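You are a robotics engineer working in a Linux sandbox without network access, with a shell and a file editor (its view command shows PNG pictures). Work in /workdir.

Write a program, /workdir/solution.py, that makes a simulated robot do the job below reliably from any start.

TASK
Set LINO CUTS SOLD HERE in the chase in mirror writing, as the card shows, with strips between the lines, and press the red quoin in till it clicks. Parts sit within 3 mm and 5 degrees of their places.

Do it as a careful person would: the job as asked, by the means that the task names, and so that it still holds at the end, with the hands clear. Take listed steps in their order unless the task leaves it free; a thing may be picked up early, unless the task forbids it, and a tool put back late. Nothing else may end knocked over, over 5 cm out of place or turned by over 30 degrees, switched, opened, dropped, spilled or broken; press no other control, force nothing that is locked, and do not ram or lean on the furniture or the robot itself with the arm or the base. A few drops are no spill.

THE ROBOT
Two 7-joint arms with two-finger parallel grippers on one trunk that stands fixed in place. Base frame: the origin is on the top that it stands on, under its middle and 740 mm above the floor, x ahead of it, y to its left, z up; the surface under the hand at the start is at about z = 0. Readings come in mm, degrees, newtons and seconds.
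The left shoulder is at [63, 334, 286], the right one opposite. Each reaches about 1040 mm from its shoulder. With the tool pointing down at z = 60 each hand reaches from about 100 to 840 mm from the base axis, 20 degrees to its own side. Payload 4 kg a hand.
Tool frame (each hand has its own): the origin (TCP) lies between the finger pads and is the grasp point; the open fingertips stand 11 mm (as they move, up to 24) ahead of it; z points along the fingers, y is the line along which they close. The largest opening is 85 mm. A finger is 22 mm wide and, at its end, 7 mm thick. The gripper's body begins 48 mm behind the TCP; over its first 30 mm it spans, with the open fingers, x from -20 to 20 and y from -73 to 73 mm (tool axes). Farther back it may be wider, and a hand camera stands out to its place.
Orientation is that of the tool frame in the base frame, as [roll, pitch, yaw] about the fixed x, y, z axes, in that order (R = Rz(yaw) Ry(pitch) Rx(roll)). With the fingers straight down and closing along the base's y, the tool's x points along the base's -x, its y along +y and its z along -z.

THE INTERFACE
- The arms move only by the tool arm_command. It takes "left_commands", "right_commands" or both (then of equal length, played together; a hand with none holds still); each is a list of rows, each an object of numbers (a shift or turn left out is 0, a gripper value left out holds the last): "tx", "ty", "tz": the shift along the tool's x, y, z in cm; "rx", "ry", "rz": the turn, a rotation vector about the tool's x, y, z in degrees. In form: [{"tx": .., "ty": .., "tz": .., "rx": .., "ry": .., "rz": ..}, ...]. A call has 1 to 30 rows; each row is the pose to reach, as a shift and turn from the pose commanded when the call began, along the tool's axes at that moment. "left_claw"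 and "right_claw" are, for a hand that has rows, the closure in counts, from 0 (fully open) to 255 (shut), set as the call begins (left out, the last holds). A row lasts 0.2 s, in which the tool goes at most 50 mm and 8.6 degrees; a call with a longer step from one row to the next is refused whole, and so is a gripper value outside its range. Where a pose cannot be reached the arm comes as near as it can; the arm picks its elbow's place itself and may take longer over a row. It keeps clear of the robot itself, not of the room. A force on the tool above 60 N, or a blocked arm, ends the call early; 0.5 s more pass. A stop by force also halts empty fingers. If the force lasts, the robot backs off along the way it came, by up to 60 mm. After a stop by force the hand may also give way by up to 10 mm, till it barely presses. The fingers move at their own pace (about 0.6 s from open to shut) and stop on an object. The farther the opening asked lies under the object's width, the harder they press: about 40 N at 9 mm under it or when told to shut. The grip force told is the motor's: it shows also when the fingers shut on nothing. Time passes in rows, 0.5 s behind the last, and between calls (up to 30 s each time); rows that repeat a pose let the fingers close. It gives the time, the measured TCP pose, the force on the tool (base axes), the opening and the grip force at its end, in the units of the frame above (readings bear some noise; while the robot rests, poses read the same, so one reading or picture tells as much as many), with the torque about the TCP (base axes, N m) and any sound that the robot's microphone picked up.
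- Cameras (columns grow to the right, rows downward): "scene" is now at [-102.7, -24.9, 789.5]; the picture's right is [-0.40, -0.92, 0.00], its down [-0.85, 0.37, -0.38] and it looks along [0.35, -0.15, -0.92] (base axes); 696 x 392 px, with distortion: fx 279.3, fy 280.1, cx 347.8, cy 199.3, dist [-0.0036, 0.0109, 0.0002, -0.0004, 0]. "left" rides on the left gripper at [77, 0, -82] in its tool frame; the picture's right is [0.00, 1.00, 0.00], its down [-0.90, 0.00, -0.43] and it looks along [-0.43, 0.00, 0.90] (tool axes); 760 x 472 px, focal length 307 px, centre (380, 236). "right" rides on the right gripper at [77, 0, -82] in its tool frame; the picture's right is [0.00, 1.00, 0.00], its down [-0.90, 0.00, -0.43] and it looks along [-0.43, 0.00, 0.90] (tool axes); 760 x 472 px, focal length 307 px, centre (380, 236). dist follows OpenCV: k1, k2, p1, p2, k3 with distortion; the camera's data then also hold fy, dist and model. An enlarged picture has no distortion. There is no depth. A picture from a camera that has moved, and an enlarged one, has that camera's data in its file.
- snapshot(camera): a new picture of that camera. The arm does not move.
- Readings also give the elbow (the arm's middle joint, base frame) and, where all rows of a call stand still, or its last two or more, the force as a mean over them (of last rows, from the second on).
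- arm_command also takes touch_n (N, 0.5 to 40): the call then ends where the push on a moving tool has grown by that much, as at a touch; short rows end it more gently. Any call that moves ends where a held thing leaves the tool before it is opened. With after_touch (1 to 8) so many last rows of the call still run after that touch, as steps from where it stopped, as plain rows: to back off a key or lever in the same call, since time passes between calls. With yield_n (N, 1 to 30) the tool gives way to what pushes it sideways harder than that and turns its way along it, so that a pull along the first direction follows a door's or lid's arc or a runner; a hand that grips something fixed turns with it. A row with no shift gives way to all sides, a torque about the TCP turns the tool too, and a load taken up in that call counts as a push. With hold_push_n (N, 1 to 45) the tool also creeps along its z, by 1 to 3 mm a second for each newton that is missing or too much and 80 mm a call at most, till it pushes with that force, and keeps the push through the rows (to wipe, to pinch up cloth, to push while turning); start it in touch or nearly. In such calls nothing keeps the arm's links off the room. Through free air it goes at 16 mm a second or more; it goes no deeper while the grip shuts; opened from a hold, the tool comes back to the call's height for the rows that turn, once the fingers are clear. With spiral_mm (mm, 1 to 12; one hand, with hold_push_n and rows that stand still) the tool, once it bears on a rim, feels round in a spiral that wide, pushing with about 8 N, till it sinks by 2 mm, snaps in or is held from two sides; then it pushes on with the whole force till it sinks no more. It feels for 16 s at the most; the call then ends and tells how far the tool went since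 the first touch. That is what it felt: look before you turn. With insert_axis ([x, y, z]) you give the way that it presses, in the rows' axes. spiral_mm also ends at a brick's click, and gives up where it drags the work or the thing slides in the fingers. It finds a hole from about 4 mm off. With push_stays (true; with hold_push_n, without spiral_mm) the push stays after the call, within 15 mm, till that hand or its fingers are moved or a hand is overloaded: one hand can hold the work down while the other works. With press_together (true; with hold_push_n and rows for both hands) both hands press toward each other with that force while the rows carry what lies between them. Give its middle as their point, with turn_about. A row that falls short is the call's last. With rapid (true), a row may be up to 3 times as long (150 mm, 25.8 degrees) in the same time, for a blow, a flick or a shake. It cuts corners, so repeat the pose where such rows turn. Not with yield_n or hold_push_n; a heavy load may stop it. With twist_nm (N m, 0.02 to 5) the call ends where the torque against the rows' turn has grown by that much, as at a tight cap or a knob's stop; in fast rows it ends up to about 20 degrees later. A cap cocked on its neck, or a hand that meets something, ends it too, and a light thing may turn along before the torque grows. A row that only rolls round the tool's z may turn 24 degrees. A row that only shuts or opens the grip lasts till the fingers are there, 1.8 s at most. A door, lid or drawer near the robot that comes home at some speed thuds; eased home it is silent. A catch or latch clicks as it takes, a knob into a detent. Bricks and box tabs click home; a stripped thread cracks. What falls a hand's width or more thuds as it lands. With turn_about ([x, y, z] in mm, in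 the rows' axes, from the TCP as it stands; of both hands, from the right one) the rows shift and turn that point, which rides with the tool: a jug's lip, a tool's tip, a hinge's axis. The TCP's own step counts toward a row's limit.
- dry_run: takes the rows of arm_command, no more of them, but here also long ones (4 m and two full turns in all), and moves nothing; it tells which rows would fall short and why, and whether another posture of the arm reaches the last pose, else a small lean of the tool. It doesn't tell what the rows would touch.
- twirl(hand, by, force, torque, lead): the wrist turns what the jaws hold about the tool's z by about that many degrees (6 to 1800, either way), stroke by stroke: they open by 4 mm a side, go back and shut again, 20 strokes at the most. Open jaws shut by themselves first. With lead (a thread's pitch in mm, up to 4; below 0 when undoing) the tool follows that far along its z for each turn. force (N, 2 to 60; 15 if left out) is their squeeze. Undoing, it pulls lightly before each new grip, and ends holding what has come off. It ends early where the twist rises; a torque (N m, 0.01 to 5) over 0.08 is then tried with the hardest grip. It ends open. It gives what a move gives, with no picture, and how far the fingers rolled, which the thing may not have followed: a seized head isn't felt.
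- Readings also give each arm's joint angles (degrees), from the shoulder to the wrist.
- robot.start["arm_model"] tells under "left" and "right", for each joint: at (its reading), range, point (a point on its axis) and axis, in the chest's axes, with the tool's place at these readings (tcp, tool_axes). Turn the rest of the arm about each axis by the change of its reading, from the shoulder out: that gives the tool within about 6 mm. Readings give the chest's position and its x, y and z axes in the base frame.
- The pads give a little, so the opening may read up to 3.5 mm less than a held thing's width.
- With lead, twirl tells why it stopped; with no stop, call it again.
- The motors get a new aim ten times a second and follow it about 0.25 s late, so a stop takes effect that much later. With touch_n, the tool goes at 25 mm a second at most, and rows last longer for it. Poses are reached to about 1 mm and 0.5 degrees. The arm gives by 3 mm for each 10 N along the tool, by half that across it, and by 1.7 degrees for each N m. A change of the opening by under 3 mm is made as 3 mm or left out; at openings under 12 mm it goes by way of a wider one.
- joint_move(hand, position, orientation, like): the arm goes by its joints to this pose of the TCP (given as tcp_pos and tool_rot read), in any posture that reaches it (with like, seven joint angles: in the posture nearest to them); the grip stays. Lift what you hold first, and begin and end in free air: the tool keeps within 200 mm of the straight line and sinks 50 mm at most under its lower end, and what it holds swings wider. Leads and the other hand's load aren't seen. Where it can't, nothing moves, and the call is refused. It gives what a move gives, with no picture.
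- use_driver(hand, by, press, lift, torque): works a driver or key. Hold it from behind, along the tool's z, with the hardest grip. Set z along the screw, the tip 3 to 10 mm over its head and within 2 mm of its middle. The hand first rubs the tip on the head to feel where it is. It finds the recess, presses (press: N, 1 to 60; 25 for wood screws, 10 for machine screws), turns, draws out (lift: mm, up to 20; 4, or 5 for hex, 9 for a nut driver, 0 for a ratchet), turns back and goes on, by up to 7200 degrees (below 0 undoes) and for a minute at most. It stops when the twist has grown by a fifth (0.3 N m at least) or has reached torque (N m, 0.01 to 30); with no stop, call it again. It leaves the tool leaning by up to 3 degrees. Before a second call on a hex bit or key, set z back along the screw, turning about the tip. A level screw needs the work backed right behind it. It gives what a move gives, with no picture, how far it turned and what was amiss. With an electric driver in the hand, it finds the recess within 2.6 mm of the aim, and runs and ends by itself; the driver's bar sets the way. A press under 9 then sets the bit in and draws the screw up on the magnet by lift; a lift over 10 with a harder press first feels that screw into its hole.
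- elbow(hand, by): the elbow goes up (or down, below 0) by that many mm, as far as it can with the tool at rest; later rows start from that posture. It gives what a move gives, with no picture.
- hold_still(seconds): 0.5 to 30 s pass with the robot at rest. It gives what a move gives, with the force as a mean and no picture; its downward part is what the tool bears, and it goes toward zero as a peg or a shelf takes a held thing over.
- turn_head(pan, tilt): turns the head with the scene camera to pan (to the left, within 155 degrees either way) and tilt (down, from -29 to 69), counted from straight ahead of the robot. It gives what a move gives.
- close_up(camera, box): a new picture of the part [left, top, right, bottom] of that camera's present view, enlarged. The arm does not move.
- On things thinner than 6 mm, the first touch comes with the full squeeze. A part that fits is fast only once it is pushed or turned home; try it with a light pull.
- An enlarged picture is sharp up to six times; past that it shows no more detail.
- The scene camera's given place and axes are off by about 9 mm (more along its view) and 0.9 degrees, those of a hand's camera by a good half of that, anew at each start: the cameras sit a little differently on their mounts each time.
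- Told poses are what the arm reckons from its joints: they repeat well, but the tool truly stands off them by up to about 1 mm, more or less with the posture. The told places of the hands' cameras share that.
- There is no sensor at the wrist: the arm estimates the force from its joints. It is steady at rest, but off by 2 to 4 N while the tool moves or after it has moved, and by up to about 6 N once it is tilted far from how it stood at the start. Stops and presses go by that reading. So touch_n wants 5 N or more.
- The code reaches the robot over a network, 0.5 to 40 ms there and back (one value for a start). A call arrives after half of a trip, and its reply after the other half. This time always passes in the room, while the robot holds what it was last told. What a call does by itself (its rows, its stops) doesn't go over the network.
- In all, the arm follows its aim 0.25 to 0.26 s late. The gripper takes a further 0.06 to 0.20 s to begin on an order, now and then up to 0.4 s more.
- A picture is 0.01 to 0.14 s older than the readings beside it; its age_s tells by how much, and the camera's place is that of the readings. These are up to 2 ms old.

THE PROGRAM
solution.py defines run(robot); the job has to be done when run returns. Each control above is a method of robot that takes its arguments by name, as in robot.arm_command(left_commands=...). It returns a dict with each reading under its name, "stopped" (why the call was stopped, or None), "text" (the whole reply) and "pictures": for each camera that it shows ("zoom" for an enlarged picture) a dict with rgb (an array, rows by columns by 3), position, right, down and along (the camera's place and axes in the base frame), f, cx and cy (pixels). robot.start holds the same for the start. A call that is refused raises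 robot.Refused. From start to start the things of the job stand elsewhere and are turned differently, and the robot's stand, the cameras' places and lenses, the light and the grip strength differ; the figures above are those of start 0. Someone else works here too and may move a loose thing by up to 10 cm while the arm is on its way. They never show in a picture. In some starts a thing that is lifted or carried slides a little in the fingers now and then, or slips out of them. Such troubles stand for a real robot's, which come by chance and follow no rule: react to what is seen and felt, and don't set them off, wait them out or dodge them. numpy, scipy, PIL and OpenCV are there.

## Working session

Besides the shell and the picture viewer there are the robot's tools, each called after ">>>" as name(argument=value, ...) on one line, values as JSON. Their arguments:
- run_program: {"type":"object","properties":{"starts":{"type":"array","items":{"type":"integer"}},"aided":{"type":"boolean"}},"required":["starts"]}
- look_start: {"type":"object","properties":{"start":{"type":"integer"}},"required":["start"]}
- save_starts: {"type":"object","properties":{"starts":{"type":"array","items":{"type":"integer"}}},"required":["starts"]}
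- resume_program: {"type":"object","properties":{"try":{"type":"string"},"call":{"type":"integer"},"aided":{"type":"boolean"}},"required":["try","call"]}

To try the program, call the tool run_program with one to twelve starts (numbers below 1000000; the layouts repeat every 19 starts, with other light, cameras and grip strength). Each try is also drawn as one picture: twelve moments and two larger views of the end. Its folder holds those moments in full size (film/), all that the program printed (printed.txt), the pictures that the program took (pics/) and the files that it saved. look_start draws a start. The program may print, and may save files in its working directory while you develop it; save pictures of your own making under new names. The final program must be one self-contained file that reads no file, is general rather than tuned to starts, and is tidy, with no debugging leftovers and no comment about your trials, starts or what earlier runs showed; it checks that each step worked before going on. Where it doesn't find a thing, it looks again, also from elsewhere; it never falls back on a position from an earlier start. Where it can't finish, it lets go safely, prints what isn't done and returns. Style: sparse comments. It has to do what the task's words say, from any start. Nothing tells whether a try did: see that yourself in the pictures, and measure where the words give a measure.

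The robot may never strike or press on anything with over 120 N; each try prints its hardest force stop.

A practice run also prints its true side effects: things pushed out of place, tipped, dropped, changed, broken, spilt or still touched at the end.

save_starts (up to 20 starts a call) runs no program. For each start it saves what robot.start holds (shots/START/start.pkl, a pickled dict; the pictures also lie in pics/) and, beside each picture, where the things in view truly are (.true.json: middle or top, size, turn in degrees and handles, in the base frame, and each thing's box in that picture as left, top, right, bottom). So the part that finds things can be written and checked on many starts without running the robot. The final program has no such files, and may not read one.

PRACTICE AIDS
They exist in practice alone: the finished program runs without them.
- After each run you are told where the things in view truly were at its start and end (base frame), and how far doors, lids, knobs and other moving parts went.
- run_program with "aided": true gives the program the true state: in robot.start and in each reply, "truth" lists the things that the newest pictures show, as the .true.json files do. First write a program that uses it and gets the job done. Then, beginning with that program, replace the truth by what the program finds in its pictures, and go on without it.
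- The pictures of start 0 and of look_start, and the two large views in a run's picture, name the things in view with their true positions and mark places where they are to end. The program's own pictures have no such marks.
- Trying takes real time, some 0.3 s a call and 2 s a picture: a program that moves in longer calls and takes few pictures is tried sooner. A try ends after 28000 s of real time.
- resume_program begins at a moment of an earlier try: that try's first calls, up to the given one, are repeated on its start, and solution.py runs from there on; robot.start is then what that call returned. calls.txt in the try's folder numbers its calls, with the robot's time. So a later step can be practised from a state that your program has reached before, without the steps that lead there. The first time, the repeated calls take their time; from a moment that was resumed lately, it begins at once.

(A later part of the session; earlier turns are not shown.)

>>> run_program(starts=[536,537,538,539,540,541,542,543,544,545,546,547])

```text
start 536: the program ran to its end; ended at 1243 s after 656 calls; force stops 0; side effects: none; picture: runs/069_start536/film.png
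truly, at the start (base frame, mm): type chase middle [281.0, -199.0, 9.0], turned -84.0 degrees; letter l block middle [275.0, -497.0, 12.0], turned -170.0 degrees; letter i block middle [236.0, -311.0, 12.0], turned -159.0 degrees; letter n block middle [195.0, -55.0, 12.0], turned 144.0 degrees; letter o block middle [412.0, -449.0, 12.0], turned -82.0 degrees; spacing strip middle [376.0, -40.0, 6.0], turned -101.0 degrees; letter c block middle [97.0, -7.0, 12.0], turned 1.0 degrees; letter u block middle [285.0, -82.0, 12.0], turned -117.0 degrees; letter t block middle [425.0, -314.0, 12.0], turned 56.0 degrees; letter s block middle [272.0, 120.0, 12.0], turned 13.0 degrees; spacing strip middle [351.0, 142.0, 6.0], turned -76.0 degrees; letter s block middle [150.0, 171.0, 12.0], turned 81.0 degrees; letter o block middle [380.0, -525.0, 12.0], turned 176.0 degrees; letter l block middle [265.0, -574.0, 12.0], turned 140.0 degrees; letter d block middle [288.0, -341.0, 12.0], turned -129.0 degrees; spacing strip middle [344.0, -344.0, 6.0], turned -81.0 degrees
truly, at the end (base frame, mm): type chase middle [281.0, -199.0, 9.0], turned -84.0 degrees; letter l block middle [252.0, -190.0, 18.0], turned -84.0 degrees; letter i block middle [347.0, -211.0, 18.0], turned -84.0 degrees; letter n block middle [344.0, -187.0, 18.0], turned -84.0 degrees; letter o block middle [342.0, -157.0, 18.0], turned 96.0 degrees; spacing strip middle [322.0, -196.0, 12.0], turned 96.0 degrees; letter c block middle [303.0, -235.0, 18.0], turned -84.0 degrees; letter u block middle [300.0, -209.0, 18.0], turned -84.0 degrees; letter t block middle [298.0, -182.0, 18.0], turned -84.0 degrees; letter s block middle [295.0, -159.0, 18.0], turned -84.0 degrees; spacing strip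 middle [276.0, -200.0, 12.0], turned 96.0 degrees; letter s block middle [257.0, -241.0, 18.0], turned 96.0 degrees; letter o block middle [255.0, -216.0, 18.0], turned 96.0 degrees; letter l block middle [349.0, -231.0, 18.0], turned -84.0 degrees; letter d block middle [250.0, -165.0, 18.0], turned -84.0 degrees; spacing strip middle [231.0, -204.0, 12.0], turned 96.0 degrees
Trying again: the strip met something on its way in.
Trying again: the U slipped out of the fingers.
Done: the lines are set and the quoin has clicked in.

start 537: the program ran to its end; ended at 1280 s after 648 calls; force stops 0; side effects: none; picture: runs/069_start537/film.png
truly, at the start (base frame, mm): type chase middle [326.0, -312.0, 9.0], turned -94.0 degrees; letter l block middle [245.0, -458.0, 12.0], turned 52.0 degrees; letter n block middle [257.0, -3.0, 12.0], turned 76.0 degrees; letter o block middle [449.0, -457.0, 12.0], turned -44.0 degrees; spacing strip middle [412.0, -139.0, 6.0], turned 52.0 degrees; letter c block middle [115.0, -32.0, 12.0], turned -60.0 degrees; letter u block middle [251.0, -176.0, 12.0], turned 84.0 degrees; letter t block middle [227.0, -700.0, 12.0], turned -144.0 degrees; letter s block middle [241.0, 70.0, 12.0], turned -89.0 degrees; spacing strip middle [399.0, 43.0, 6.0], turned 132.0 degrees; letter s block middle [347.0, -40.0, 12.0], turned 68.0 degrees; letter o block middle [439.0, -513.0, 12.0], turned 58.0 degrees; letter l block middle [466.0, -587.0, 12.0], turned 79.0 degrees; spacing strip middle [379.0, -451.0, 6.0], turned -85.0 degrees; letter h block middle [315.0, -427.0, 12.0], turned 3.0 degrees; letter e block middle [356.0, -680.0, 12.0], turned 130.0 degrees
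truly, at the end (base frame, mm): type chase middle [326.0, -313.0, 9.0], turned -94.0 degrees; letter l block middle [388.0, -355.0, 18.0], turned -94.0 degrees; letter i block middle [389.0, -335.0, 18.0], turned -94.0 degrees; letter n block middle [391.0, -311.0, 18.0], turned -94.0 degrees; letter o block middle [298.0, -325.0, 18.0], turned 86.0 degrees; spacing strip middle [322.0, -313.0, 12.0], turned -94.0 degrees; letter c block middle [342.0, -352.0, 18.0], turned -94.0 degrees; letter u block middle [344.0, -325.0, 18.0], turned -94.0 degrees; letter t block middle [346.0, -299.0, 18.0], turned -94.0 degrees; letter s block middle [296.0, -350.0, 18.0], turned 86.0 degrees; spacing strip middle [368.0, -316.0, 12.0], turned -94.0 degrees; letter s block middle [347.0, -275.0, 18.0], turned -94.0 degrees; letter o block middle [393.0, -281.0, 18.0], turned -94.0 degrees; letter l block middle [300.0, -299.0, 18.0], turned -94.0 degrees; letter d block middle [301.0, -274.0, 18.0], turned -94.0 degrees; spacing strip middle [276.0, -309.0, 12.0], turned 86.0 degrees
Trying again: the quoin met something on its way in.
Done: the lines are set and the quoin has clicked in.

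start 538: the program ran to its end; ended at 1084 s after 583 calls; force stops 0; side effects: none; picture: runs/069_start538/film.png
truly, at the start (base frame, mm): type chase middle [326.0, 126.0, 9.0], turned -80.0 degrees; letter l block middle [199.0, -295.0, 12.0], turned 135.0 degrees; letter i block middle [146.0, -92.0, 12.0], turned -107.0 degrees; letter n block middle [381.0, 481.0, 12.0], turned 161.0 degrees; letter o block middle [297.0, -207.0, 12.0], turned 112.0 degrees; spacing strip middle [392.0, 270.0, 6.0], turned -150.0 degrees; letter c block middle [277.0, 374.0, 12.0], turned -151.0 degrees; letter u block middle [424.0, 365.0, 12.0], turned 12.0 degrees; letter t block middle [134.0, -15.0, 12.0], turned -172.0 degrees; letter s block middle [496.0, 450.0, 12.0], turned 18.0 degrees; spacing strip middle [373.0, 379.0, 6.0], turned -81.0 degrees; letter s block middle [197.0, 299.0, 12.0], turned -95.0 degrees; letter o block middle [372.0, -298.0, 12.0], turned 4.0 degrees; letter l block middle [429.0, -142.0, 12.0], turned -169.0 degrees; letter d block middle [269.0, -136.0, 12.0], turned -37.0 degrees; spacing strip middle [284.0, -44.0, 6.0], turned -17.0 degrees
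truly, at the end (base frame, mm): type chase middle [327.0, 126.0, 9.0], turned -80.0 degrees; letter l block middle [297.0, 133.0, 18.0], turned -80.0 degrees; letter i block middle [393.0, 118.0, 18.0], turned -80.0 degrees; letter n block middle [389.0, 142.0, 18.0], turned -80.0 degrees; letter o block middle [384.0, 172.0, 18.0], turned -80.0 degrees; spacing strip middle [322.0, 125.0, 12.0], turned 100.0 degrees; letter c block middle [351.0, 91.0, 18.0], turned -80.0 degrees; letter u block middle [347.0, 117.0, 18.0], turned -80.0 degrees; letter t block middle [342.0, 144.0, 18.0], turned -80.0 degrees; letter s block middle [338.0, 167.0, 18.0], turned -80.0 degrees; spacing strip middle [277.0, 117.0, 12.0], turned 100.0 degrees; letter s block middle [306.0, 82.0, 18.0], turned -80.0 degrees; letter o block middle [302.0, 107.0, 18.0], turned -80.0 degrees; letter l block middle [396.0, 99.0, 18.0], turned -80.0 degrees; letter d block middle [293.0, 158.0, 18.0], turned -80.0 degrees; spacing strip middle [367.0, 132.0, 12.0], turned 100.0 degrees
Done: the lines are set and the quoin has clicked in.

start 539: the program ran to its end; ended at 1119 s after 612 calls; force stops 0; side effects: none; picture: runs/069_start539/film.png
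truly, at the start (base frame, mm): type chase middle [253.0, 98.0, 9.0], turned -78.0 degrees; letter l block middle [238.0, -163.0, 12.0], turned -136.0 degrees; letter i block middle [424.0, -273.0, 12.0], turned 108.0 degrees; letter n block middle [324.0, 426.0, 12.0], turned 88.0 degrees; letter o block middle [180.0, -72.0, 12.0], turned -166.0 degrees; spacing strip middle [433.0, 179.0, 6.0], turned -99.0 degrees; letter c block middle [459.0, 272.0, 12.0], turned -162.0 degrees; letter u block middle [169.0, 296.0, 12.0], turned -116.0 degrees; letter t block middle [380.0, -166.0, 12.0], turned 132.0 degrees; letter s block middle [285.0, 247.0, 12.0], turned -130.0 degrees; spacing strip middle [382.0, 413.0, 6.0], turned -71.0 degrees; letter s block middle [225.0, 342.0, 12.0], turned -12.0 degrees; letter o block middle [53.0, -167.0, 12.0], turned 123.0 degrees; letter l block middle [351.0, 260.0, 12.0], turned -104.0 degrees; letter d block middle [116.0, -101.0, 12.0], turned -128.0 degrees; spacing strip middle [428.0, 0.0, 6.0], turned -92.0 degrees
truly, at the end (base frame, mm): type chase middle [253.0, 98.0, 9.0], turned -78.0 degrees; letter l block middle [223.0, 104.0, 18.0], turned -78.0 degrees; letter i block middle [320.0, 94.0, 18.0], turned -78.0 degrees; letter n block middle [315.0, 117.0, 18.0], turned -78.0 degrees; letter o block middle [308.0, 147.0, 18.0], turned 102.0 degrees; spacing strip middle [248.0, 97.0, 12.0], turned 102.0 degrees; letter c block middle [279.0, 65.0, 18.0], turned -78.0 degrees; letter u block middle [273.0, 91.0, 18.0], turned -78.0 degrees; letter t block middle [268.0, 117.0, 18.0], turned -78.0 degrees; letter s block middle [263.0, 141.0, 18.0], turned -78.0 degrees; spacing strip middle [203.0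, 88.0, 12.0], turned 102.0 degrees; letter s block middle [234.0, 54.0, 18.0], turned -78.0 degrees; letter o block middle [229.0, 79.0, 18.0], turned 102.0 degrees; letter l block middle [324.0, 74.0, 18.0], turned -78.0 degrees; letter d block middle [218.0, 128.0, 18.0], turned -78.0 degrees; spacing strip middle [293.0, 107.0, 12.0], turned 102.0 degrees
Trying again: the strip met something on its way in.
Trying again: the quoin slipped out of the fingers.
Done: the lines are set and the quoin has clicked in.

start 540: the program ran to its end; ended at 1387 s after 785 calls; force stops 0; side effects: none; picture: runs/069_start540/film.png
truly, at the start (base frame, mm): type chase middle [300.0, -138.0, 9.0], turned -88.0 degrees; letter i block middle [545.0, -381.0, 12.0], turned 59.0 degrees; letter n block middle [159.0, 141.0, 12.0], turned 72.0 degrees; letter o block middle [499.0, -328.0, 12.0], turned -75.0 degrees; spacing strip middle [414.0, 2.0, 6.0], turned -94.0 degrees; letter c block middle [140.0, 41.0, 12.0], turned 157.0 degrees; letter u block middle [357.0, -13.0, 12.0], turned 77.0 degrees; letter t block middle [189.0, -435.0, 12.0], turned 53.0 degrees; letter s block middle [334.0, 277.0, 12.0], turned -144.0 degrees; spacing strip middle [409.0, 138.0, 6.0], turned -80.0 degrees; letter s block middle [200.0, -254.0, 12.0], turned 92.0 degrees; letter o block middle [75.0, -232.0, 12.0], turned 12.0 degrees; letter l block middle [443.0, -297.0, 12.0], turned 91.0 degrees; letter d block middle [368.0, -371.0, 12.0], turned 24.0 degrees; spacing strip middle [260.0, -358.0, 6.0], turned -76.0 degrees; letter h block middle [313.0, -253.0, 12.0], turned 137.0 degrees
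truly, at the end (base frame, mm): type chase middle [300.0, -138.0, 9.0], turned -88.0 degrees; letter l block middle [272.0, -127.0, 18.0], turned -88.0 degrees; letter i block middle [365.0, -154.0, 18.0], turned -88.0 degrees; letter n block middle [364.0, -130.0, 18.0], turned -88.0 degrees; letter o block middle [364.0, -100.0, 18.0], turned -88.0 degrees; spacing strip middle [342.0, -137.0, 12.0], turned 92.0 degrees; letter c block middle [320.0, -175.0, 18.0], turned -88.0 degrees; letter u block middle [319.0, -149.0, 18.0], turned -88.0 degrees; letter t block middle [318.0, -122.0, 18.0], turned -88.0 degrees; letter s block middle [274.0, -178.0, 18.0], turned -88.0 degrees; spacing strip middle [296.0, -138.0, 12.0], turned 92.0 degrees; letter s block middle [318.0, -99.0, 18.0], turned 92.0 degrees; letter o block middle [273.0, -153.0, 18.0], turned -88.0 degrees; letter l block middle [366.0, -174.0, 18.0], turned -88.0 degrees; letter d block middle [272.0, -102.0, 18.0], turned -88.0 degrees; spacing strip middle [250.0, -139.0, 12.0], turned -88.0 degrees
Trying again: the L does not sit well in the fingers.
Trying again: the L slipped out of the fingers.
Trying again: the O slipped out of the fingers.
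Trying again: the T slipped out of the fingers.
Trying again: the E slipped out of the fingers.
Done: the lines are set and the quoin has clicked in.

start 541: the program ran to its end; ended at 1349 s after 769 calls; force stops 0; side effects: none; picture: runs/069_start541/film.png
truly, at the start (base frame, mm): type chase middle [496.0, 28.0, 9.0], turned 10.0 degrees; letter l block middle [569.0, -187.0, 12.0], turned 107.0 degrees; letter i block middle [715.0, 83.0, 12.0], turned -42.0 degrees; letter n block middle [326.0, -133.0, 12.0], turned -122.0 degrees; letter o block middle [917.0, 71.0, 12.0], turned -129.0 degrees; spacing strip middle [340.0, 65.0, 6.0], turned -7.0 degrees; letter c block middle [279.0, 228.0, 12.0], turned -105.0 degrees; letter u block middle [290.0, 133.0, 12.0], turned 136.0 degrees; letter t block middle [808.0, -107.0, 12.0], turned -39.0 degrees; letter s block middle [123.0, 48.0, 12.0], turned -132.0 degrees; spacing strip middle [162.0, 93.0, 6.0], turned 1.0 degrees; letter s block middle [298.0, -39.0, 12.0], turned 113.0 degrees; letter o block middle [660.0, 60.0, 12.0], turned -180.0 degrees; letter l block middle [640.0, -161.0, 12.0], turned 149.0 degrees; letter d block middle [728.0, -88.0, 12.0], turned 61.0 degrees; spacing strip middle [681.0, -11.0, 6.0], turned 34.0 degrees
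truly, at the end (base frame, mm): type chase middle [496.0, 29.0, 9.0], turned 10.0 degrees; letter l block middle [489.0, -1.0, 18.0], turned 10.0 degrees; letter i block middle [503.0, 95.0, 18.0], turned -170.0 degrees; letter n block middle [480.0, 91.0, 18.0], turned -170.0 degrees; letter o block middle [515.0, 4.0, 18.0], turned -170.0 degrees; spacing strip middle [497.0, 24.0, 12.0], turned -170.0 degrees; letter c block middle [530.0, 53.0, 18.0], turned 10.0 degrees; letter u block middle [504.0, 49.0, 18.0], turned 10.0 degrees; letter t block middle [478.0, 44.0, 18.0], turned 10.0 degrees; letter s block middle [540.0, 8.0, 18.0], turned -170.0 degrees; spacing strip middle [489.0, 69.0, 12.0], turned 10.0 degrees; letter s block middle [455.0, 40.0, 18.0], turned -170.0 degrees; letter o block middle [450.0, 86.0, 18.0], turned -170.0 degrees; letter l block middle [523.0, 99.0, 18.0], turned 10.0 degrees; letter d block middle [465.0, -5.0, 18.0], turned 10.0 degrees; spacing strip middle [505.0, -21.0, 12.0], turned 10.0 degrees
Trying again: the L slipped out of the fingers.
Trying again: the O slipped out of the fingers.
Trying again: the H slipped out of the fingers.
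Done: the lines are set and the quoin has clicked in.

start 542: the program ran to its end; ended at 1265 s after 649 calls; force stops 0; side effects: none; picture: runs/069_start542/film.png
truly, at the start (base frame, mm): type chase middle [325.0, 84.0, 9.0], turned -95.0 degrees; letter l block middle [395.0, -47.0, 12.0], turned 71.0 degrees; letter i block middle [417.0, -222.0, 12.0], turned 170.0 degrees; letter n block middle [594.0, 377.0, 12.0], turned -164.0 degrees; letter o block middle [88.0, -153.0, 12.0], turned -172.0 degrees; spacing strip middle [325.0, 223.0, 6.0], turned -44.0 degrees; letter c block middle [293.0, 440.0, 12.0], turned -94.0 degrees; letter u block middle [289.0, 345.0, 12.0], turned 116.0 degrees; letter t block middle [145.0, -213.0, 12.0], turned 97.0 degrees; letter s block middle [202.0, 366.0, 12.0], turned -1.0 degrees; spacing strip middle [421.0, 362.0, 6.0], turned -107.0 degrees; letter s block middle [374.0, 547.0, 12.0], turned 75.0 degrees; letter o block middle [296.0, -52.0, 12.0], turned 35.0 degrees; letter l block middle [101.0, 140.0, 12.0], turned 120.0 degrees; letter d block middle [365.0, -296.0, 12.0], turned 21.0 degrees; spacing strip middle [342.0, -107.0, 6.0], turned -178.0 degrees
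truly, at the end (base frame, mm): type chase middle [325.0, 84.0, 9.0], turned -95.0 degrees; letter l block middle [386.0, 41.0, 18.0], turned -95.0 degrees; letter i block middle [388.0, 61.0, 18.0], turned -95.0 degrees; letter n block middle [390.0, 85.0, 18.0], turned 85.0 degrees; letter o block middle [296.0, 72.0, 18.0], turned -95.0 degrees; spacing strip middle [320.0, 84.0, 12.0], turned 85.0 degrees; letter c block middle [340.0, 45.0, 18.0], turned -95.0 degrees; letter u block middle [342.0, 71.0, 18.0], turned -95.0 degrees; letter t block middle [344.0, 98.0, 18.0], turned -95.0 degrees; letter s block middle [294.0, 47.0, 18.0], turned 85.0 degrees; spacing strip middle [274.0, 88.0, 12.0], turned 85.0 degrees; letter s block middle [346.0, 121.0, 18.0], turned 85.0 degrees; letter o block middle [392.0, 115.0, 18.0], turned -95.0 degrees; letter l block middle [298.0, 98.0, 18.0], turned -95.0 degrees; letter d block middle [300.0, 123.0, 18.0], turned -95.0 degrees; spacing strip middle [366.0, 80.0, 12.0], turned 85.0 degrees
Trying again: the fingers did not close squarely on the L.
Done: the lines are set and the quoin has clicked in.

start 543: the program ran to its end; ended at 962 s after 543 calls; force stops 0; side effects: none; picture: runs/069_start543/film.png
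truly, at the start (base frame, mm): type chase middle [316.0, -100.0, 9.0], turned -90.0 degrees; letter l block middle [155.0, 5.0, 12.0], turned -91.0 degrees; letter i block middle [305.0, -450.0, 12.0], turned 156.0 degrees; letter n block middle [445.0, 11.0, 12.0], turned 97.0 degrees; letter o block middle [353.0, -299.0, 12.0], turned 44.0 degrees; spacing strip middle [359.0, 52.0, 6.0], turned -55.0 degrees; letter c block middle [262.0, 93.0, 12.0], turned -98.0 degrees; letter u block middle [383.0, 146.0, 12.0], turned 178.0 degrees; letter t block middle [162.0, -271.0, 12.0], turned -123.0 degrees; letter s block middle [463.0, 165.0, 12.0], turned -89.0 degrees; spacing strip middle [276.0, 210.0, 6.0], turned -178.0 degrees; letter s block middle [139.0, 259.0, 12.0], turned -93.0 degrees; letter o block middle [212.0, -472.0, 12.0], turned -69.0 degrees; letter l block middle [434.0, -201.0, 12.0], turned -39.0 degrees; letter d block middle [201.0, -219.0, 12.0], turned -84.0 degrees; spacing strip middle [289.0, -250.0, 6.0], turned -92.0 degrees
truly, at the end (base frame, mm): type chase middle [316.0, -100.0, 9.0], turned -90.0 degrees; letter l block middle [289.0, -89.0, 18.0], turned -90.0 degrees; letter i block middle [381.0, -119.0, 18.0], turned -90.0 degrees; letter n block middle [381.0, -95.0, 18.0], turned -90.0 degrees; letter o block middle [381.0, -65.0, 18.0], turned -90.0 degrees; spacing strip middle [358.0, -101.0, 12.0], turned 90.0 degrees; letter c block middle [335.0, -138.0, 18.0], turned -90.0 degrees; letter u block middle [335.0, -112.0, 18.0], turned -90.0 degrees; letter t block middle [335.0, -85.0, 18.0], turned -90.0 degrees; letter s block middle [335.0, -62.0, 18.0], turned 90.0 degrees; spacing strip middle [266.0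, -101.0, 12.0], turned 90.0 degrees; letter s block middle [289.0, -140.0, 18.0], turned 90.0 degrees; letter o block middle [289.0, -115.0, 18.0], turned 90.0 degrees; letter l block middle [381.0, -139.0, 18.0], turned -90.0 degrees; letter d block middle [289.0, -64.0, 18.0], turned -90.0 degrees; spacing strip middle [312.0, -101.0, 12.0], turned -90.0 degrees
Trying again: the S slipped out of the fingers.
Trying again: the quoin slipped out of the fingers.
Done: the lines are set and the quoin has clicked in.

start 544: the program ran to its end; ended at 982 s after 582 calls; force stops 0; side effects: none; picture: runs/069_start544/film.png
truly, at the start (base frame, mm): type chase middle [501.0, 19.0, 9.0], turned 0.0 degrees; letter l block middle [891.0, 102.0, 12.0], turned 2.0 degrees; letter i block middle [668.0, 120.0, 12.0], turned 86.0 degrees; letter n block middle [432.0, -225.0, 12.0], turned 87.0 degrees; letter o block middle [871.0, -107.0, 12.0], turned -73.0 degrees; spacing strip middle [349.0, 42.0, 6.0], turned -173.0 degrees; letter c block middle [182.0, -88.0, 12.0], turned -91.0 degrees; letter u block middle [245.0, 56.0, 12.0], turned 95.0 degrees; letter t block middle [730.0, -84.0, 12.0], turned 14.0 degrees; letter s block middle [455.0, -146.0, 12.0], turned -13.0 degrees; spacing strip middle [215.0, -25.0, 6.0], turned -33.0 degrees; letter s block middle [190.0, 56.0, 12.0], turned 135.0 degrees; letter o block middle [614.0, -127.0, 12.0], turned -174.0 degrees; letter l block middle [292.0, -15.0, 12.0], turned 164.0 degrees; letter d block middle [600.0, -43.0, 12.0], turned -100.0 degrees; spacing strip middle [664.0, 51.0, 6.0], turned 12.0 degrees
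truly, at the end (base frame, mm): type chase middle [501.0, 19.0, 9.0], turned 0.0 degrees; letter l block middle [489.0, -9.0, 18.0], turned 0.0 degrees; letter i block middle [519.0, 83.0, 18.0], turned 0.0 degrees; letter n block middle [495.0, 83.0, 18.0], turned 0.0 degrees; letter o block middle [515.0, -9.0, 18.0], turned -180.0 degrees; spacing strip middle [501.0, 60.0, 12.0], turned -180.0 degrees; letter c block middle [539.0, 38.0, 18.0], turned 0.0 degrees; letter u block middle [512.0, 37.0, 18.0], turned 0.0 degrees; letter t block middle [486.0, 37.0, 18.0], turned 0.0 degrees; letter s block middle [462.0, 37.0, 18.0], turned -180.0 degrees; spacing strip middle [501.0, 14.0, 12.0], turned -180.0 degrees; letter s block middle [540.0, -8.0, 18.0], turned -180.0 degrees; letter o block middle [465.0, 83.0, 18.0], turned -180.0 degrees; letter l block middle [539.0, 84.0, 18.0], turned 0.0 degrees; letter d block middle [463.0, -9.0, 18.0], turned 0.0 degrees; spacing strip middle [501.0, -32.0, 12.0], turned 0.0 degrees
Done: the lines are set and the quoin has clicked in.

start 545: the program ran to its end; ended at 922 s after 574 calls; force stops 0; side effects: none; picture: runs/069_start545/film.png
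truly, at the start (base frame, mm): type chase middle [444.0, -205.0, 9.0], turned -42.0 degrees; letter l block middle [217.0, -173.0, 12.0], turned -28.0 degrees; letter i block middle [600.0, -241.0, 12.0], turned 96.0 degrees; letter n block middle [205.0, -44.0, 12.0], turned -153.0 degrees; letter o block middle [401.0, -525.0, 12.0], turned -80.0 degrees; spacing strip middle [291.0, -46.0, 6.0], turned -41.0 degrees; letter c block middle [198.0, -355.0, 12.0], turned 169.0 degrees; letter u block middle [293.0, 38.0, 12.0], turned -3.0 degrees; letter t block middle [466.0, -333.0, 12.0], turned -63.0 degrees; letter s block middle [362.0, -107.0, 12.0], turned 15.0 degrees; spacing strip middle [261.0, 109.0, 6.0], turned -169.0 degrees; letter s block middle [276.0, -353.0, 12.0], turned -32.0 degrees; letter o block middle [684.0, -566.0, 12.0], turned -132.0 degrees; letter l block middle [595.0, -592.0, 12.0], turned -78.0 degrees; letter d block middle [513.0, -517.0, 12.0], turned 50.0 degrees; spacing strip middle [583.0, -300.0, 6.0], turned -43.0 degrees
truly, at the end (base frame, mm): type chase middle [444.0, -205.0, 9.0], turned -42.0 degrees; letter l block middle [417.0, -218.0, 18.0], turned -42.0 degrees; letter i block middle [500.0, -169.0, 18.0], turned -42.0 degrees; letter n block middle [482.0, -153.0, 18.0], turned 138.0 degrees; letter o block middle [460.0, -133.0, 18.0], turned 138.0 degrees; spacing strip middle [411.0, -243.0, 12.0], turned -42.0 degrees; letter c block middle [484.0, -216.0, 18.0], turned -42.0 degrees; letter u block middle [465.0, -199.0, 18.0], turned -42.0 degrees; letter t block middle [445.0, -181.0, 18.0], turned -42.0 degrees; letter s block middle [427.0, -166.0, 18.0], turned 138.0 degrees; spacing strip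 middle [472.0, -174.0, 12.0], turned 138.0 degrees; letter s block middle [455.0, -252.0, 18.0], turned -42.0 degrees; letter o block middle [436.0, -235.0, 18.0], turned 138.0 degrees; letter l block middle [515.0, -182.0, 18.0], turned -42.0 degrees; letter d block middle [398.0, -201.0, 18.0], turned -42.0 degrees; spacing strip middle [441.0, -209.0, 12.0], turned 138.0 degrees
Done: the lines are set and the quoin has clicked in.

start 546: the program ran to its end; ended at 1219 s after 638 calls; force stops 0; side effects: none; picture: runs/069_start546/film.png
truly, at the start (base frame, mm): type chase middle [266.0, 150.0, 9.0], turned -90.0 degrees; letter l block middle [180.0, -117.0, 12.0], turned 114.0 degrees; letter i block middle [235.0, -120.0, 12.0], turned 131.0 degrees; letter n block middle [317.0, 390.0, 12.0], turned 147.0 degrees; letter o block middle [256.0, -242.0, 12.0], turned 110.0 degrees; spacing strip middle [324.0, 280.0, 6.0], turned -124.0 degrees; letter c block middle [200.0, -8.0, 12.0], turned 73.0 degrees; letter u block middle [281.0, 551.0, 12.0], turned 129.0 degrees; letter t block middle [398.0, -146.0, 12.0], turned 96.0 degrees; letter s block middle [419.0, 318.0, 12.0], turned 125.0 degrees; spacing strip middle [322.0, 467.0, 6.0], turned 145.0 degrees; letter s block middle [239.0, 262.0, 12.0], turned 155.0 degrees; letter o block middle [228.0, 40.0, 12.0], turned -82.0 degrees; letter l block middle [114.0, -24.0, 12.0], turned -99.0 degrees; letter d block middle [154.0, -181.0, 12.0], turned 83.0 degrees; spacing strip middle [278.0, -36.0, 6.0], turned -98.0 degrees
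truly, at the end (base frame, mm): type chase middle [266.0, 150.0, 9.0], turned -90.0 degrees; letter l block middle [331.0, 112.0, 18.0], turned -90.0 degrees; letter i block middle [331.0, 132.0, 18.0], turned -90.0 degrees; letter n block middle [331.0, 156.0, 18.0], turned -90.0 degrees; letter o block middle [239.0, 136.0, 18.0], turned -90.0 degrees; spacing strip middle [308.0, 150.0, 12.0], turned -90.0 degrees; letter c block middle [285.0, 112.0, 18.0], turned -90.0 degrees; letter u block middle [285.0, 138.0, 18.0], turned -90.0 degrees; letter t block middle [285.0, 165.0, 18.0], turned -90.0 degrees; letter s block middle [239.0, 111.0, 18.0], turned -90.0 degrees; spacing strip middle [216.0, 150.0, 12.0], turned -90.0 degrees; letter s block middle [285.0, 189.0, 18.0], turned -90.0 degrees; letter o block middle [331.0, 186.0, 18.0], turned -90.0 degrees; letter l block middle [239.0, 162.0, 18.0], turned -90.0 degrees; letter d block middle [239.0, 187.0, 18.0], turned -90.0 degrees; spacing strip middle [262.0, 150.0, 12.0], turned 90.0 degrees
Trying again: the S slipped out of the fingers.
Done: the lines are set and the quoin has clicked in.

start 547: the program ran to its end; ended at 1264 s after 662 calls; force stops 0; side effects: none; picture: runs/069_start547/film.png
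truly, at the start (base frame, mm): type chase middle [340.0, -153.0, 9.0], turned -90.0 degrees; letter i block middle [226.0, -257.0, 12.0], turned -148.0 degrees; letter n block middle [266.0, 2.0, 12.0], turned 138.0 degrees; letter o block middle [248.0, -376.0, 12.0], turned -44.0 degrees; spacing strip middle [361.0, 31.0, 6.0], turned -102.0 degrees; letter c block middle [119.0, -127.0, 12.0], turned 79.0 degrees; letter u block middle [223.0, 61.0, 12.0], turned -102.0 degrees; letter t block middle [444.0, -273.0, 12.0], turned -120.0 degrees; letter s block middle [174.0, 134.0, 12.0], turned 152.0 degrees; spacing strip middle [382.0, 175.0, 6.0], turned 60.0 degrees; letter s block middle [205.0, 257.0, 12.0], turned -124.0 degrees; letter o block middle [331.0, -567.0, 12.0], turned 122.0 degrees; letter l block middle [457.0, -52.0, 12.0], turned -48.0 degrees; letter d block middle [345.0, -263.0, 12.0], turned 19.0 degrees; spacing strip middle [393.0, -289.0, 6.0], turned -93.0 degrees; letter h block middle [442.0, 36.0, 12.0], turned 80.0 degrees
truly, at the end (base frame, mm): type chase middle [340.0, -153.0, 9.0], turned -90.0 degrees; letter l block middle [312.0, -142.0, 18.0], turned -90.0 degrees; letter i block middle [404.0, -172.0, 18.0], turned 90.0 degrees; letter n block middle [404.0, -148.0, 18.0], turned -90.0 degrees; letter o block middle [312.0, -168.0, 18.0], turned 90.0 degrees; spacing strip middle [335.0, -154.0, 12.0], turned 90.0 degrees; letter c block middle [359.0, -191.0, 18.0], turned -90.0 degrees; letter u block middle [358.0, -165.0, 18.0], turned -90.0 degrees; letter t block middle [358.0, -138.0, 18.0], turned -90.0 degrees; letter s block middle [312.0, -193.0, 18.0], turned -90.0 degrees; spacing strip middle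 [381.0, -154.0, 12.0], turned -90.0 degrees; letter s block middle [358.0, -115.0, 18.0], turned 90.0 degrees; letter o block middle [404.0, -118.0, 18.0], turned -90.0 degrees; letter l block middle [405.0, -192.0, 18.0], turned -90.0 degrees; letter d block middle [312.0, -117.0, 18.0], turned -90.0 degrees; spacing strip middle [289.0, -154.0, 12.0], turned 90.0 degrees
Done: the lines are set and the quoin has clicked in.
```

```bash
cd /workdir && python3 dev/ends.py 069 && cat dev/ends.py && ls runs/069_start536
```

```text
# last hand view of each try, rectified over the chase
exec(open('/workdir/dev/lib.py').read())
import re
ims=[]
for run in sorted(sum([glob.glob(f'/workdir/runs/{a}*') for a in sys.argv[1:]],[])):
    s=int(run.split('start')[1])%19; ch=[x for k,x in truth(s) if k=='chase'][0]@frame(y=-16.3)
    files=sorted([f for f in glob.glob(f'{run}/pics/*.png') if 'zoom' not in f and 'scene' not in f],key=lambda f:int(f.split('/')[-1].split('_')[0]))
    p=loadpic(files[-1]); v=View(p,np.zeros(6),np.ones(3,np.float32)); c,sh=v.fit(chase_edges(-60),ch,(15,9,5,3,1.5),(50,50,5,1,1,30))
    x,y=np.meshgrid(np.arange(-75,75,.5),np.arange(120,-120,-.5))
    im=sample(v.rgb,v.project(apply(c,np.dstack([x,y,0*x+26])))).astype(np.uint8)[:,:,::-1].copy()
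    cv2.putText(im,run.split('/')[-1],(4,14),0,0.5,(0,255,255),1); ims.append(im)
montage(ims,min(6,len(ims)))
calls.txt
film
film.png
pics
printed.txt
solution.py
```

View /workdir/pics/a.png

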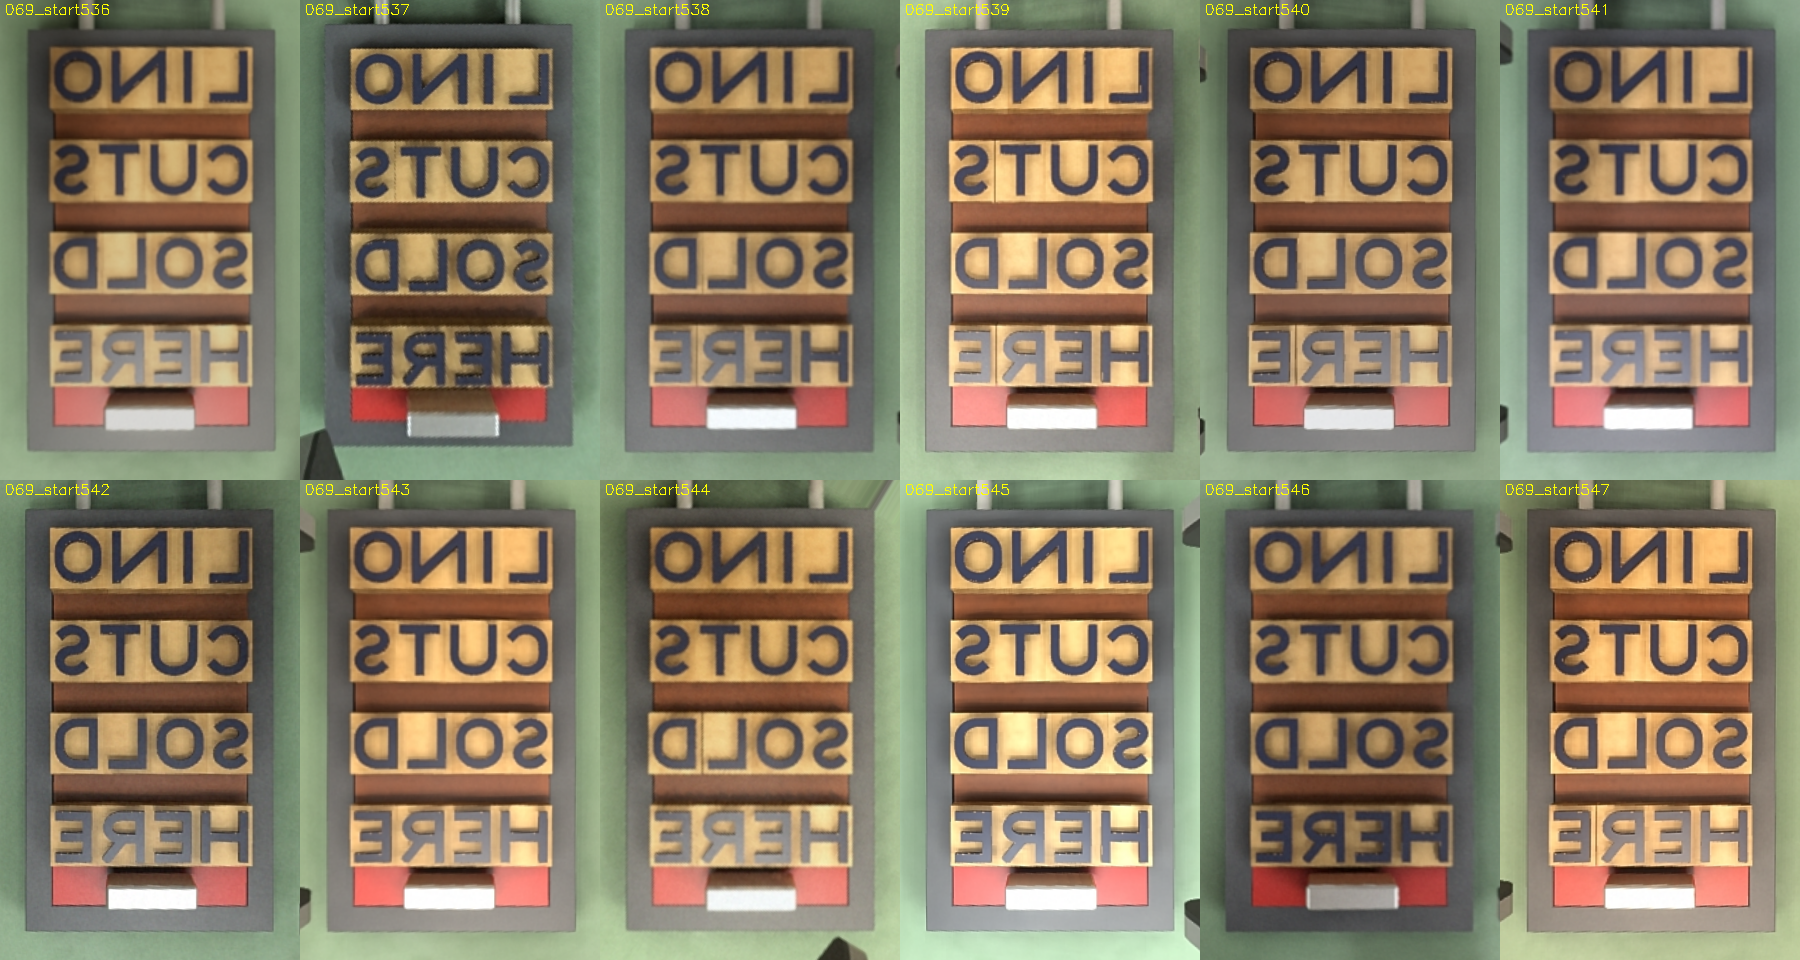

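```bash
cd /workdir && cmp solution.py runs/069_start547/solution.py && echo same; for r in runs/069_start*; do echo "$r: clicks in log $(grep -ci click $r/calls.txt); slips $(grep -c 'slipped' $r/printed.txt); met $(grep -c 'met something' $r/printed.txt); $(tail -n1 $r/printed.txt)"; done; tail -n 8 runs/069_start547/calls.txt | cut -c1-220; grep -n "click" solution.py; echo; grep -n "#" solution.py | cut -c1-150 | head -70; python3 -m pyflakes solution.py 2>&1 | head
```

```text
same
runs/069_start536: clicks in log 0; slips 1; met 1; Done: the lines are set and the quoin has clicked in.
runs/069_start537: clicks in log 0; slips 0; met 1; Done: the lines are set and the quoin has clicked in.
runs/069_start538: clicks in log 0; slips 0; met 0; Done: the lines are set and the quoin has clicked in.
runs/069_start539: clicks in log 0; slips 1; met 1; Done: the lines are set and the quoin has clicked in.
runs/069_start540: clicks in log 0; slips 4; met 0; Done: the lines are set and the quoin has clicked in.
runs/069_start541: clicks in log 0; slips 3; met 0; Done: the lines are set and the quoin has clicked in.
runs/069_start542: clicks in log 0; slips 0; met 0; Done: the lines are set and the quoin has clicked in.
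runs/069_start543: clicks in log 0; slips 2; met 0; Done: the lines are set and the quoin has clicked in.
runs/069_start544: clicks in log 0; slips 0; met 0; Done: the lines are set and the quoin has clicked in.
runs/069_start545: clicks in log 0; slips 0; met 0; Done: the lines are set and the quoin has clicked in.
runs/069_start546: clicks in log 0; slips 1; met 0; Done: the lines are set and the quoin has clicked in.
runs/069_start547: clicks in log 0; slips 0; met 0; Done: the lines are set and the quoin has clicked in.
655 1247.5 s arm_command
656 1252.2 s arm_command
657 1253.3 s arm_command
658 1253.3 s snapshot
659 1255.3 s arm_command
660 1255.3 s snapshot
661 1260.3 s arm_command
662 1264.3 s arm_command
892:        for sound in re.findall("snap|click|pop", str(reply.get("heard"))):
1996:        """Presses on the quoin's knob with the shut fingers, harder each time, until it clicks and stays in."""
2018:        raise Trouble("the quoin does not click in")
2159:        print("Done: the lines are set and the quoin has clicked in.")

44:# ---------------------------------------------------------------- geometry
114:# ---------------------------------------------------------------- shapes of the parts
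219:# Mixes of red, green and blue that rise across an edge, going outward, and the power that the colours are raised to:
220:# a blurred edge between bright and dark is steepest at its true place only in linear light.
263:        # The knob is rounded, so its far end shows a little short.
316:# ---------------------------------------------------------------- vision
318:# How far a fitted pose may shift and turn.
352:        # What is overexposed bleeds over its edges, which shifts them and makes them less true.
608:            # Red counts for less where the chase's own mark shows.
612:            # The stances of a block differ in little but where its letter shows.
660:        # One view tells less than the survey did, so it only counts where the part has clearly moved.
686:        # Its place is marked in red, so it is known by its bright knob.
719:        # The card may hide some of the sheet, and stands about in line with it.
810:# ---------------------------------------------------------------- reach and room
815:# The room that is left to the wall and the boards, before and after the cameras are calibrated.
970:        # Higher up the wall gets more room, as the elbow's way is not known closely; then comes the shelf.
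975:                # As long as a board has not been seen, all the place beside the other is kept for it.
1005:# ---------------------------------------------------------------- arms
1089:            # The commanded pose is never told, so it is tracked and drawn toward the readings in free air.
1209:            # The last joint has to unwind through the range that it otherwise keeps out of.
1252:        # The elbow wanders as the hand moves, so it is put back up: more often near the wall or with a leaning hand.
1266:        # An upright upper arm may have spun about itself, or the wrist flipped over; either would run into a stop.
1330:# ---------------------------------------------------------------- what goes where, and how it is held
1459:        # Too long to be held by its ends, it is tilted until it rolls over when let go.
1487:# ---------------------------------------------------------------- the job
1496:        # A picture that shows too little may also make the sums on it fail.
1499:    # -- finding things
1721:    # -- handling parts
1941:            # One finger is under the part and would lift it again.
1978:            # It has entered but rubs, and the hand has given way; or a strip's free end has caught on the rim.
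2005:                # No press would get it in, so it is taken out to be set anew.
2013:            # The arm has given under the push, which is eased off slowly.
2102:            # A part that lies across the chase may hide its edges, and has to be found all the same.
python3.13: No module named pyflakes
```

View /workdir/runs/069_start540/film.png

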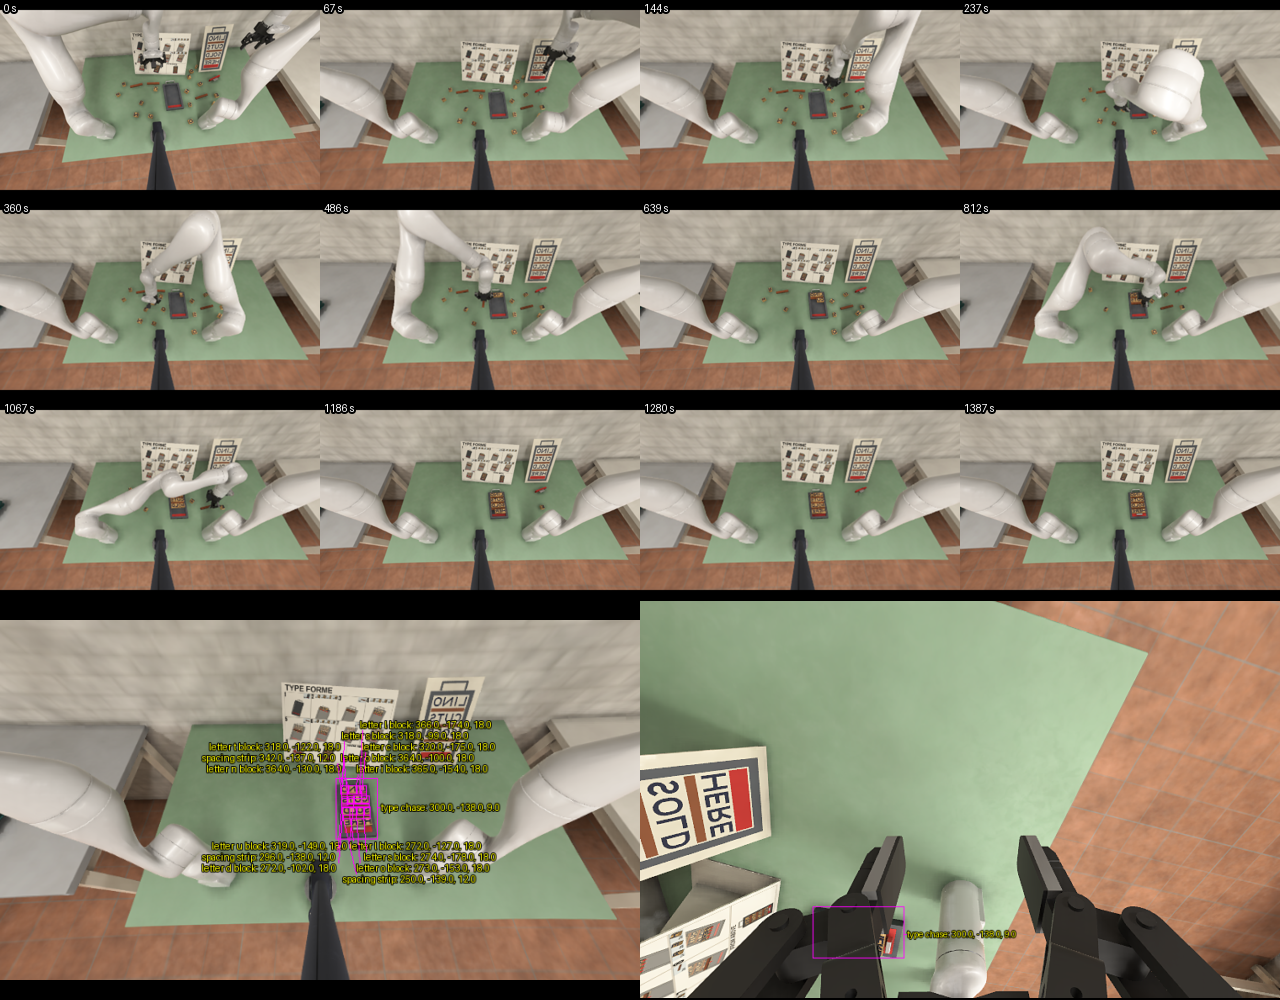

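```bash
cd /workdir && sed -n 886,897p solution.py && sed -n 1994,2019p solution.py && sed -n 2120,2162p solution.py
```

```text
    def __init__(self):
        self.chase = self.wall = self.outline = None
        self.boards, self.loose, self.done, self.doubt, self.locked = {}, [], [], FIRST_DOUBT, False

    def listen(self, reply):
        """A snap tells that the quoin has gone home, a pop that it has come loose again."""
        for sound in re.findall("snap|click|pop", str(reply.get("heard"))):
            self.locked = sound != "pop"

    def set_parts(self):
        return [Part(slot.kind, self.chase @ slot.pose) for slot in self.done]


    def press_quoin(self, arm, slot):
        """Presses on the quoin's knob with the shut fingers, harder each time, until it clicks and stays in."""
        place = self.room.chase @ slot.pose
        top = arm.tips_at(apply(place, (0, 0, KNOB[2])))
        arm.rise()
        for _ in range(3):
            arm.follow(arm.line([frame(z=18) @ top], 6) + [frame(z=18) @ top] * 3, 0)
            arm.follow(arm.line([top], 1.5), touch_n=6)
            proud = arm.aim[2, 3] - top[2, 3]
            if proud > 4:
                # No press would get it in, so it is taken out to be set anew.
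                self.room.loose.append(Part("quoin", frame(z=proud) @ place))
                self.fetch(self.room.loose[-1:])
                raise Trouble("the quoin had caught on the rim")
            for force in (18, 27, 36, 45, 45):
                arm.follow([arm.aim] * 12, hold_push_n=force, insert_axis=(-arm.aim[2, :3]).tolist())
                if self.room.locked:
                    break
            # The arm has given under the push, which is eased off slowly.
            arm.follow(arm.line([frame(z=force / 2 + 3) @ arm.aim], force / 30))
            arm.rise()
            if self.room.locked:
                return
        raise Trouble("the quoin does not click in")

            raise Lost("not every part is in its place")

    def remaining(self):
        return [slot for slot in self.slots if slot not in self.room.done]

    def work(self):
        tries, ready, shaken = Counter(), False, False
        while True:
            slot = next(iter(self.remaining()), None)
            tries[slot] += 1 if ready else 6
            if tries[slot] > 30:
                raise Lost("too many tries have failed")
            try:
                if not ready:
                    self.get_bearings()
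                    tries.clear()
                elif shaken:
                    self.take_stock()
                elif slot:
                    self.room.doubt = DOUBT if tries[slot] == 1 else self.room.doubt
                    self.advance(slot)
                else:
                    return self.inspect()
                ready, shaken = True, False
            except self.mishaps as trouble:
                print(f"Trying again: {trouble}.")
                shaken = True

    def give_up(self):
        for step in (self.empty_hand, self.active.lay_down, self.clear_hands):
            with suppress(Lost, *self.mishaps):
                if self.room.wall is not None:
                    step()


def run(robot):
    job = Job(robot)
    try:
        job.work()
        print("Done: the lines are set and the quoin has clicked in.")
    except Lost as reason:
        job.give_up()
        print(f"Not done: {reason}. Not in place: {', '.join(slot.kind for slot in job.remaining()) or 'nothing'}.")
```

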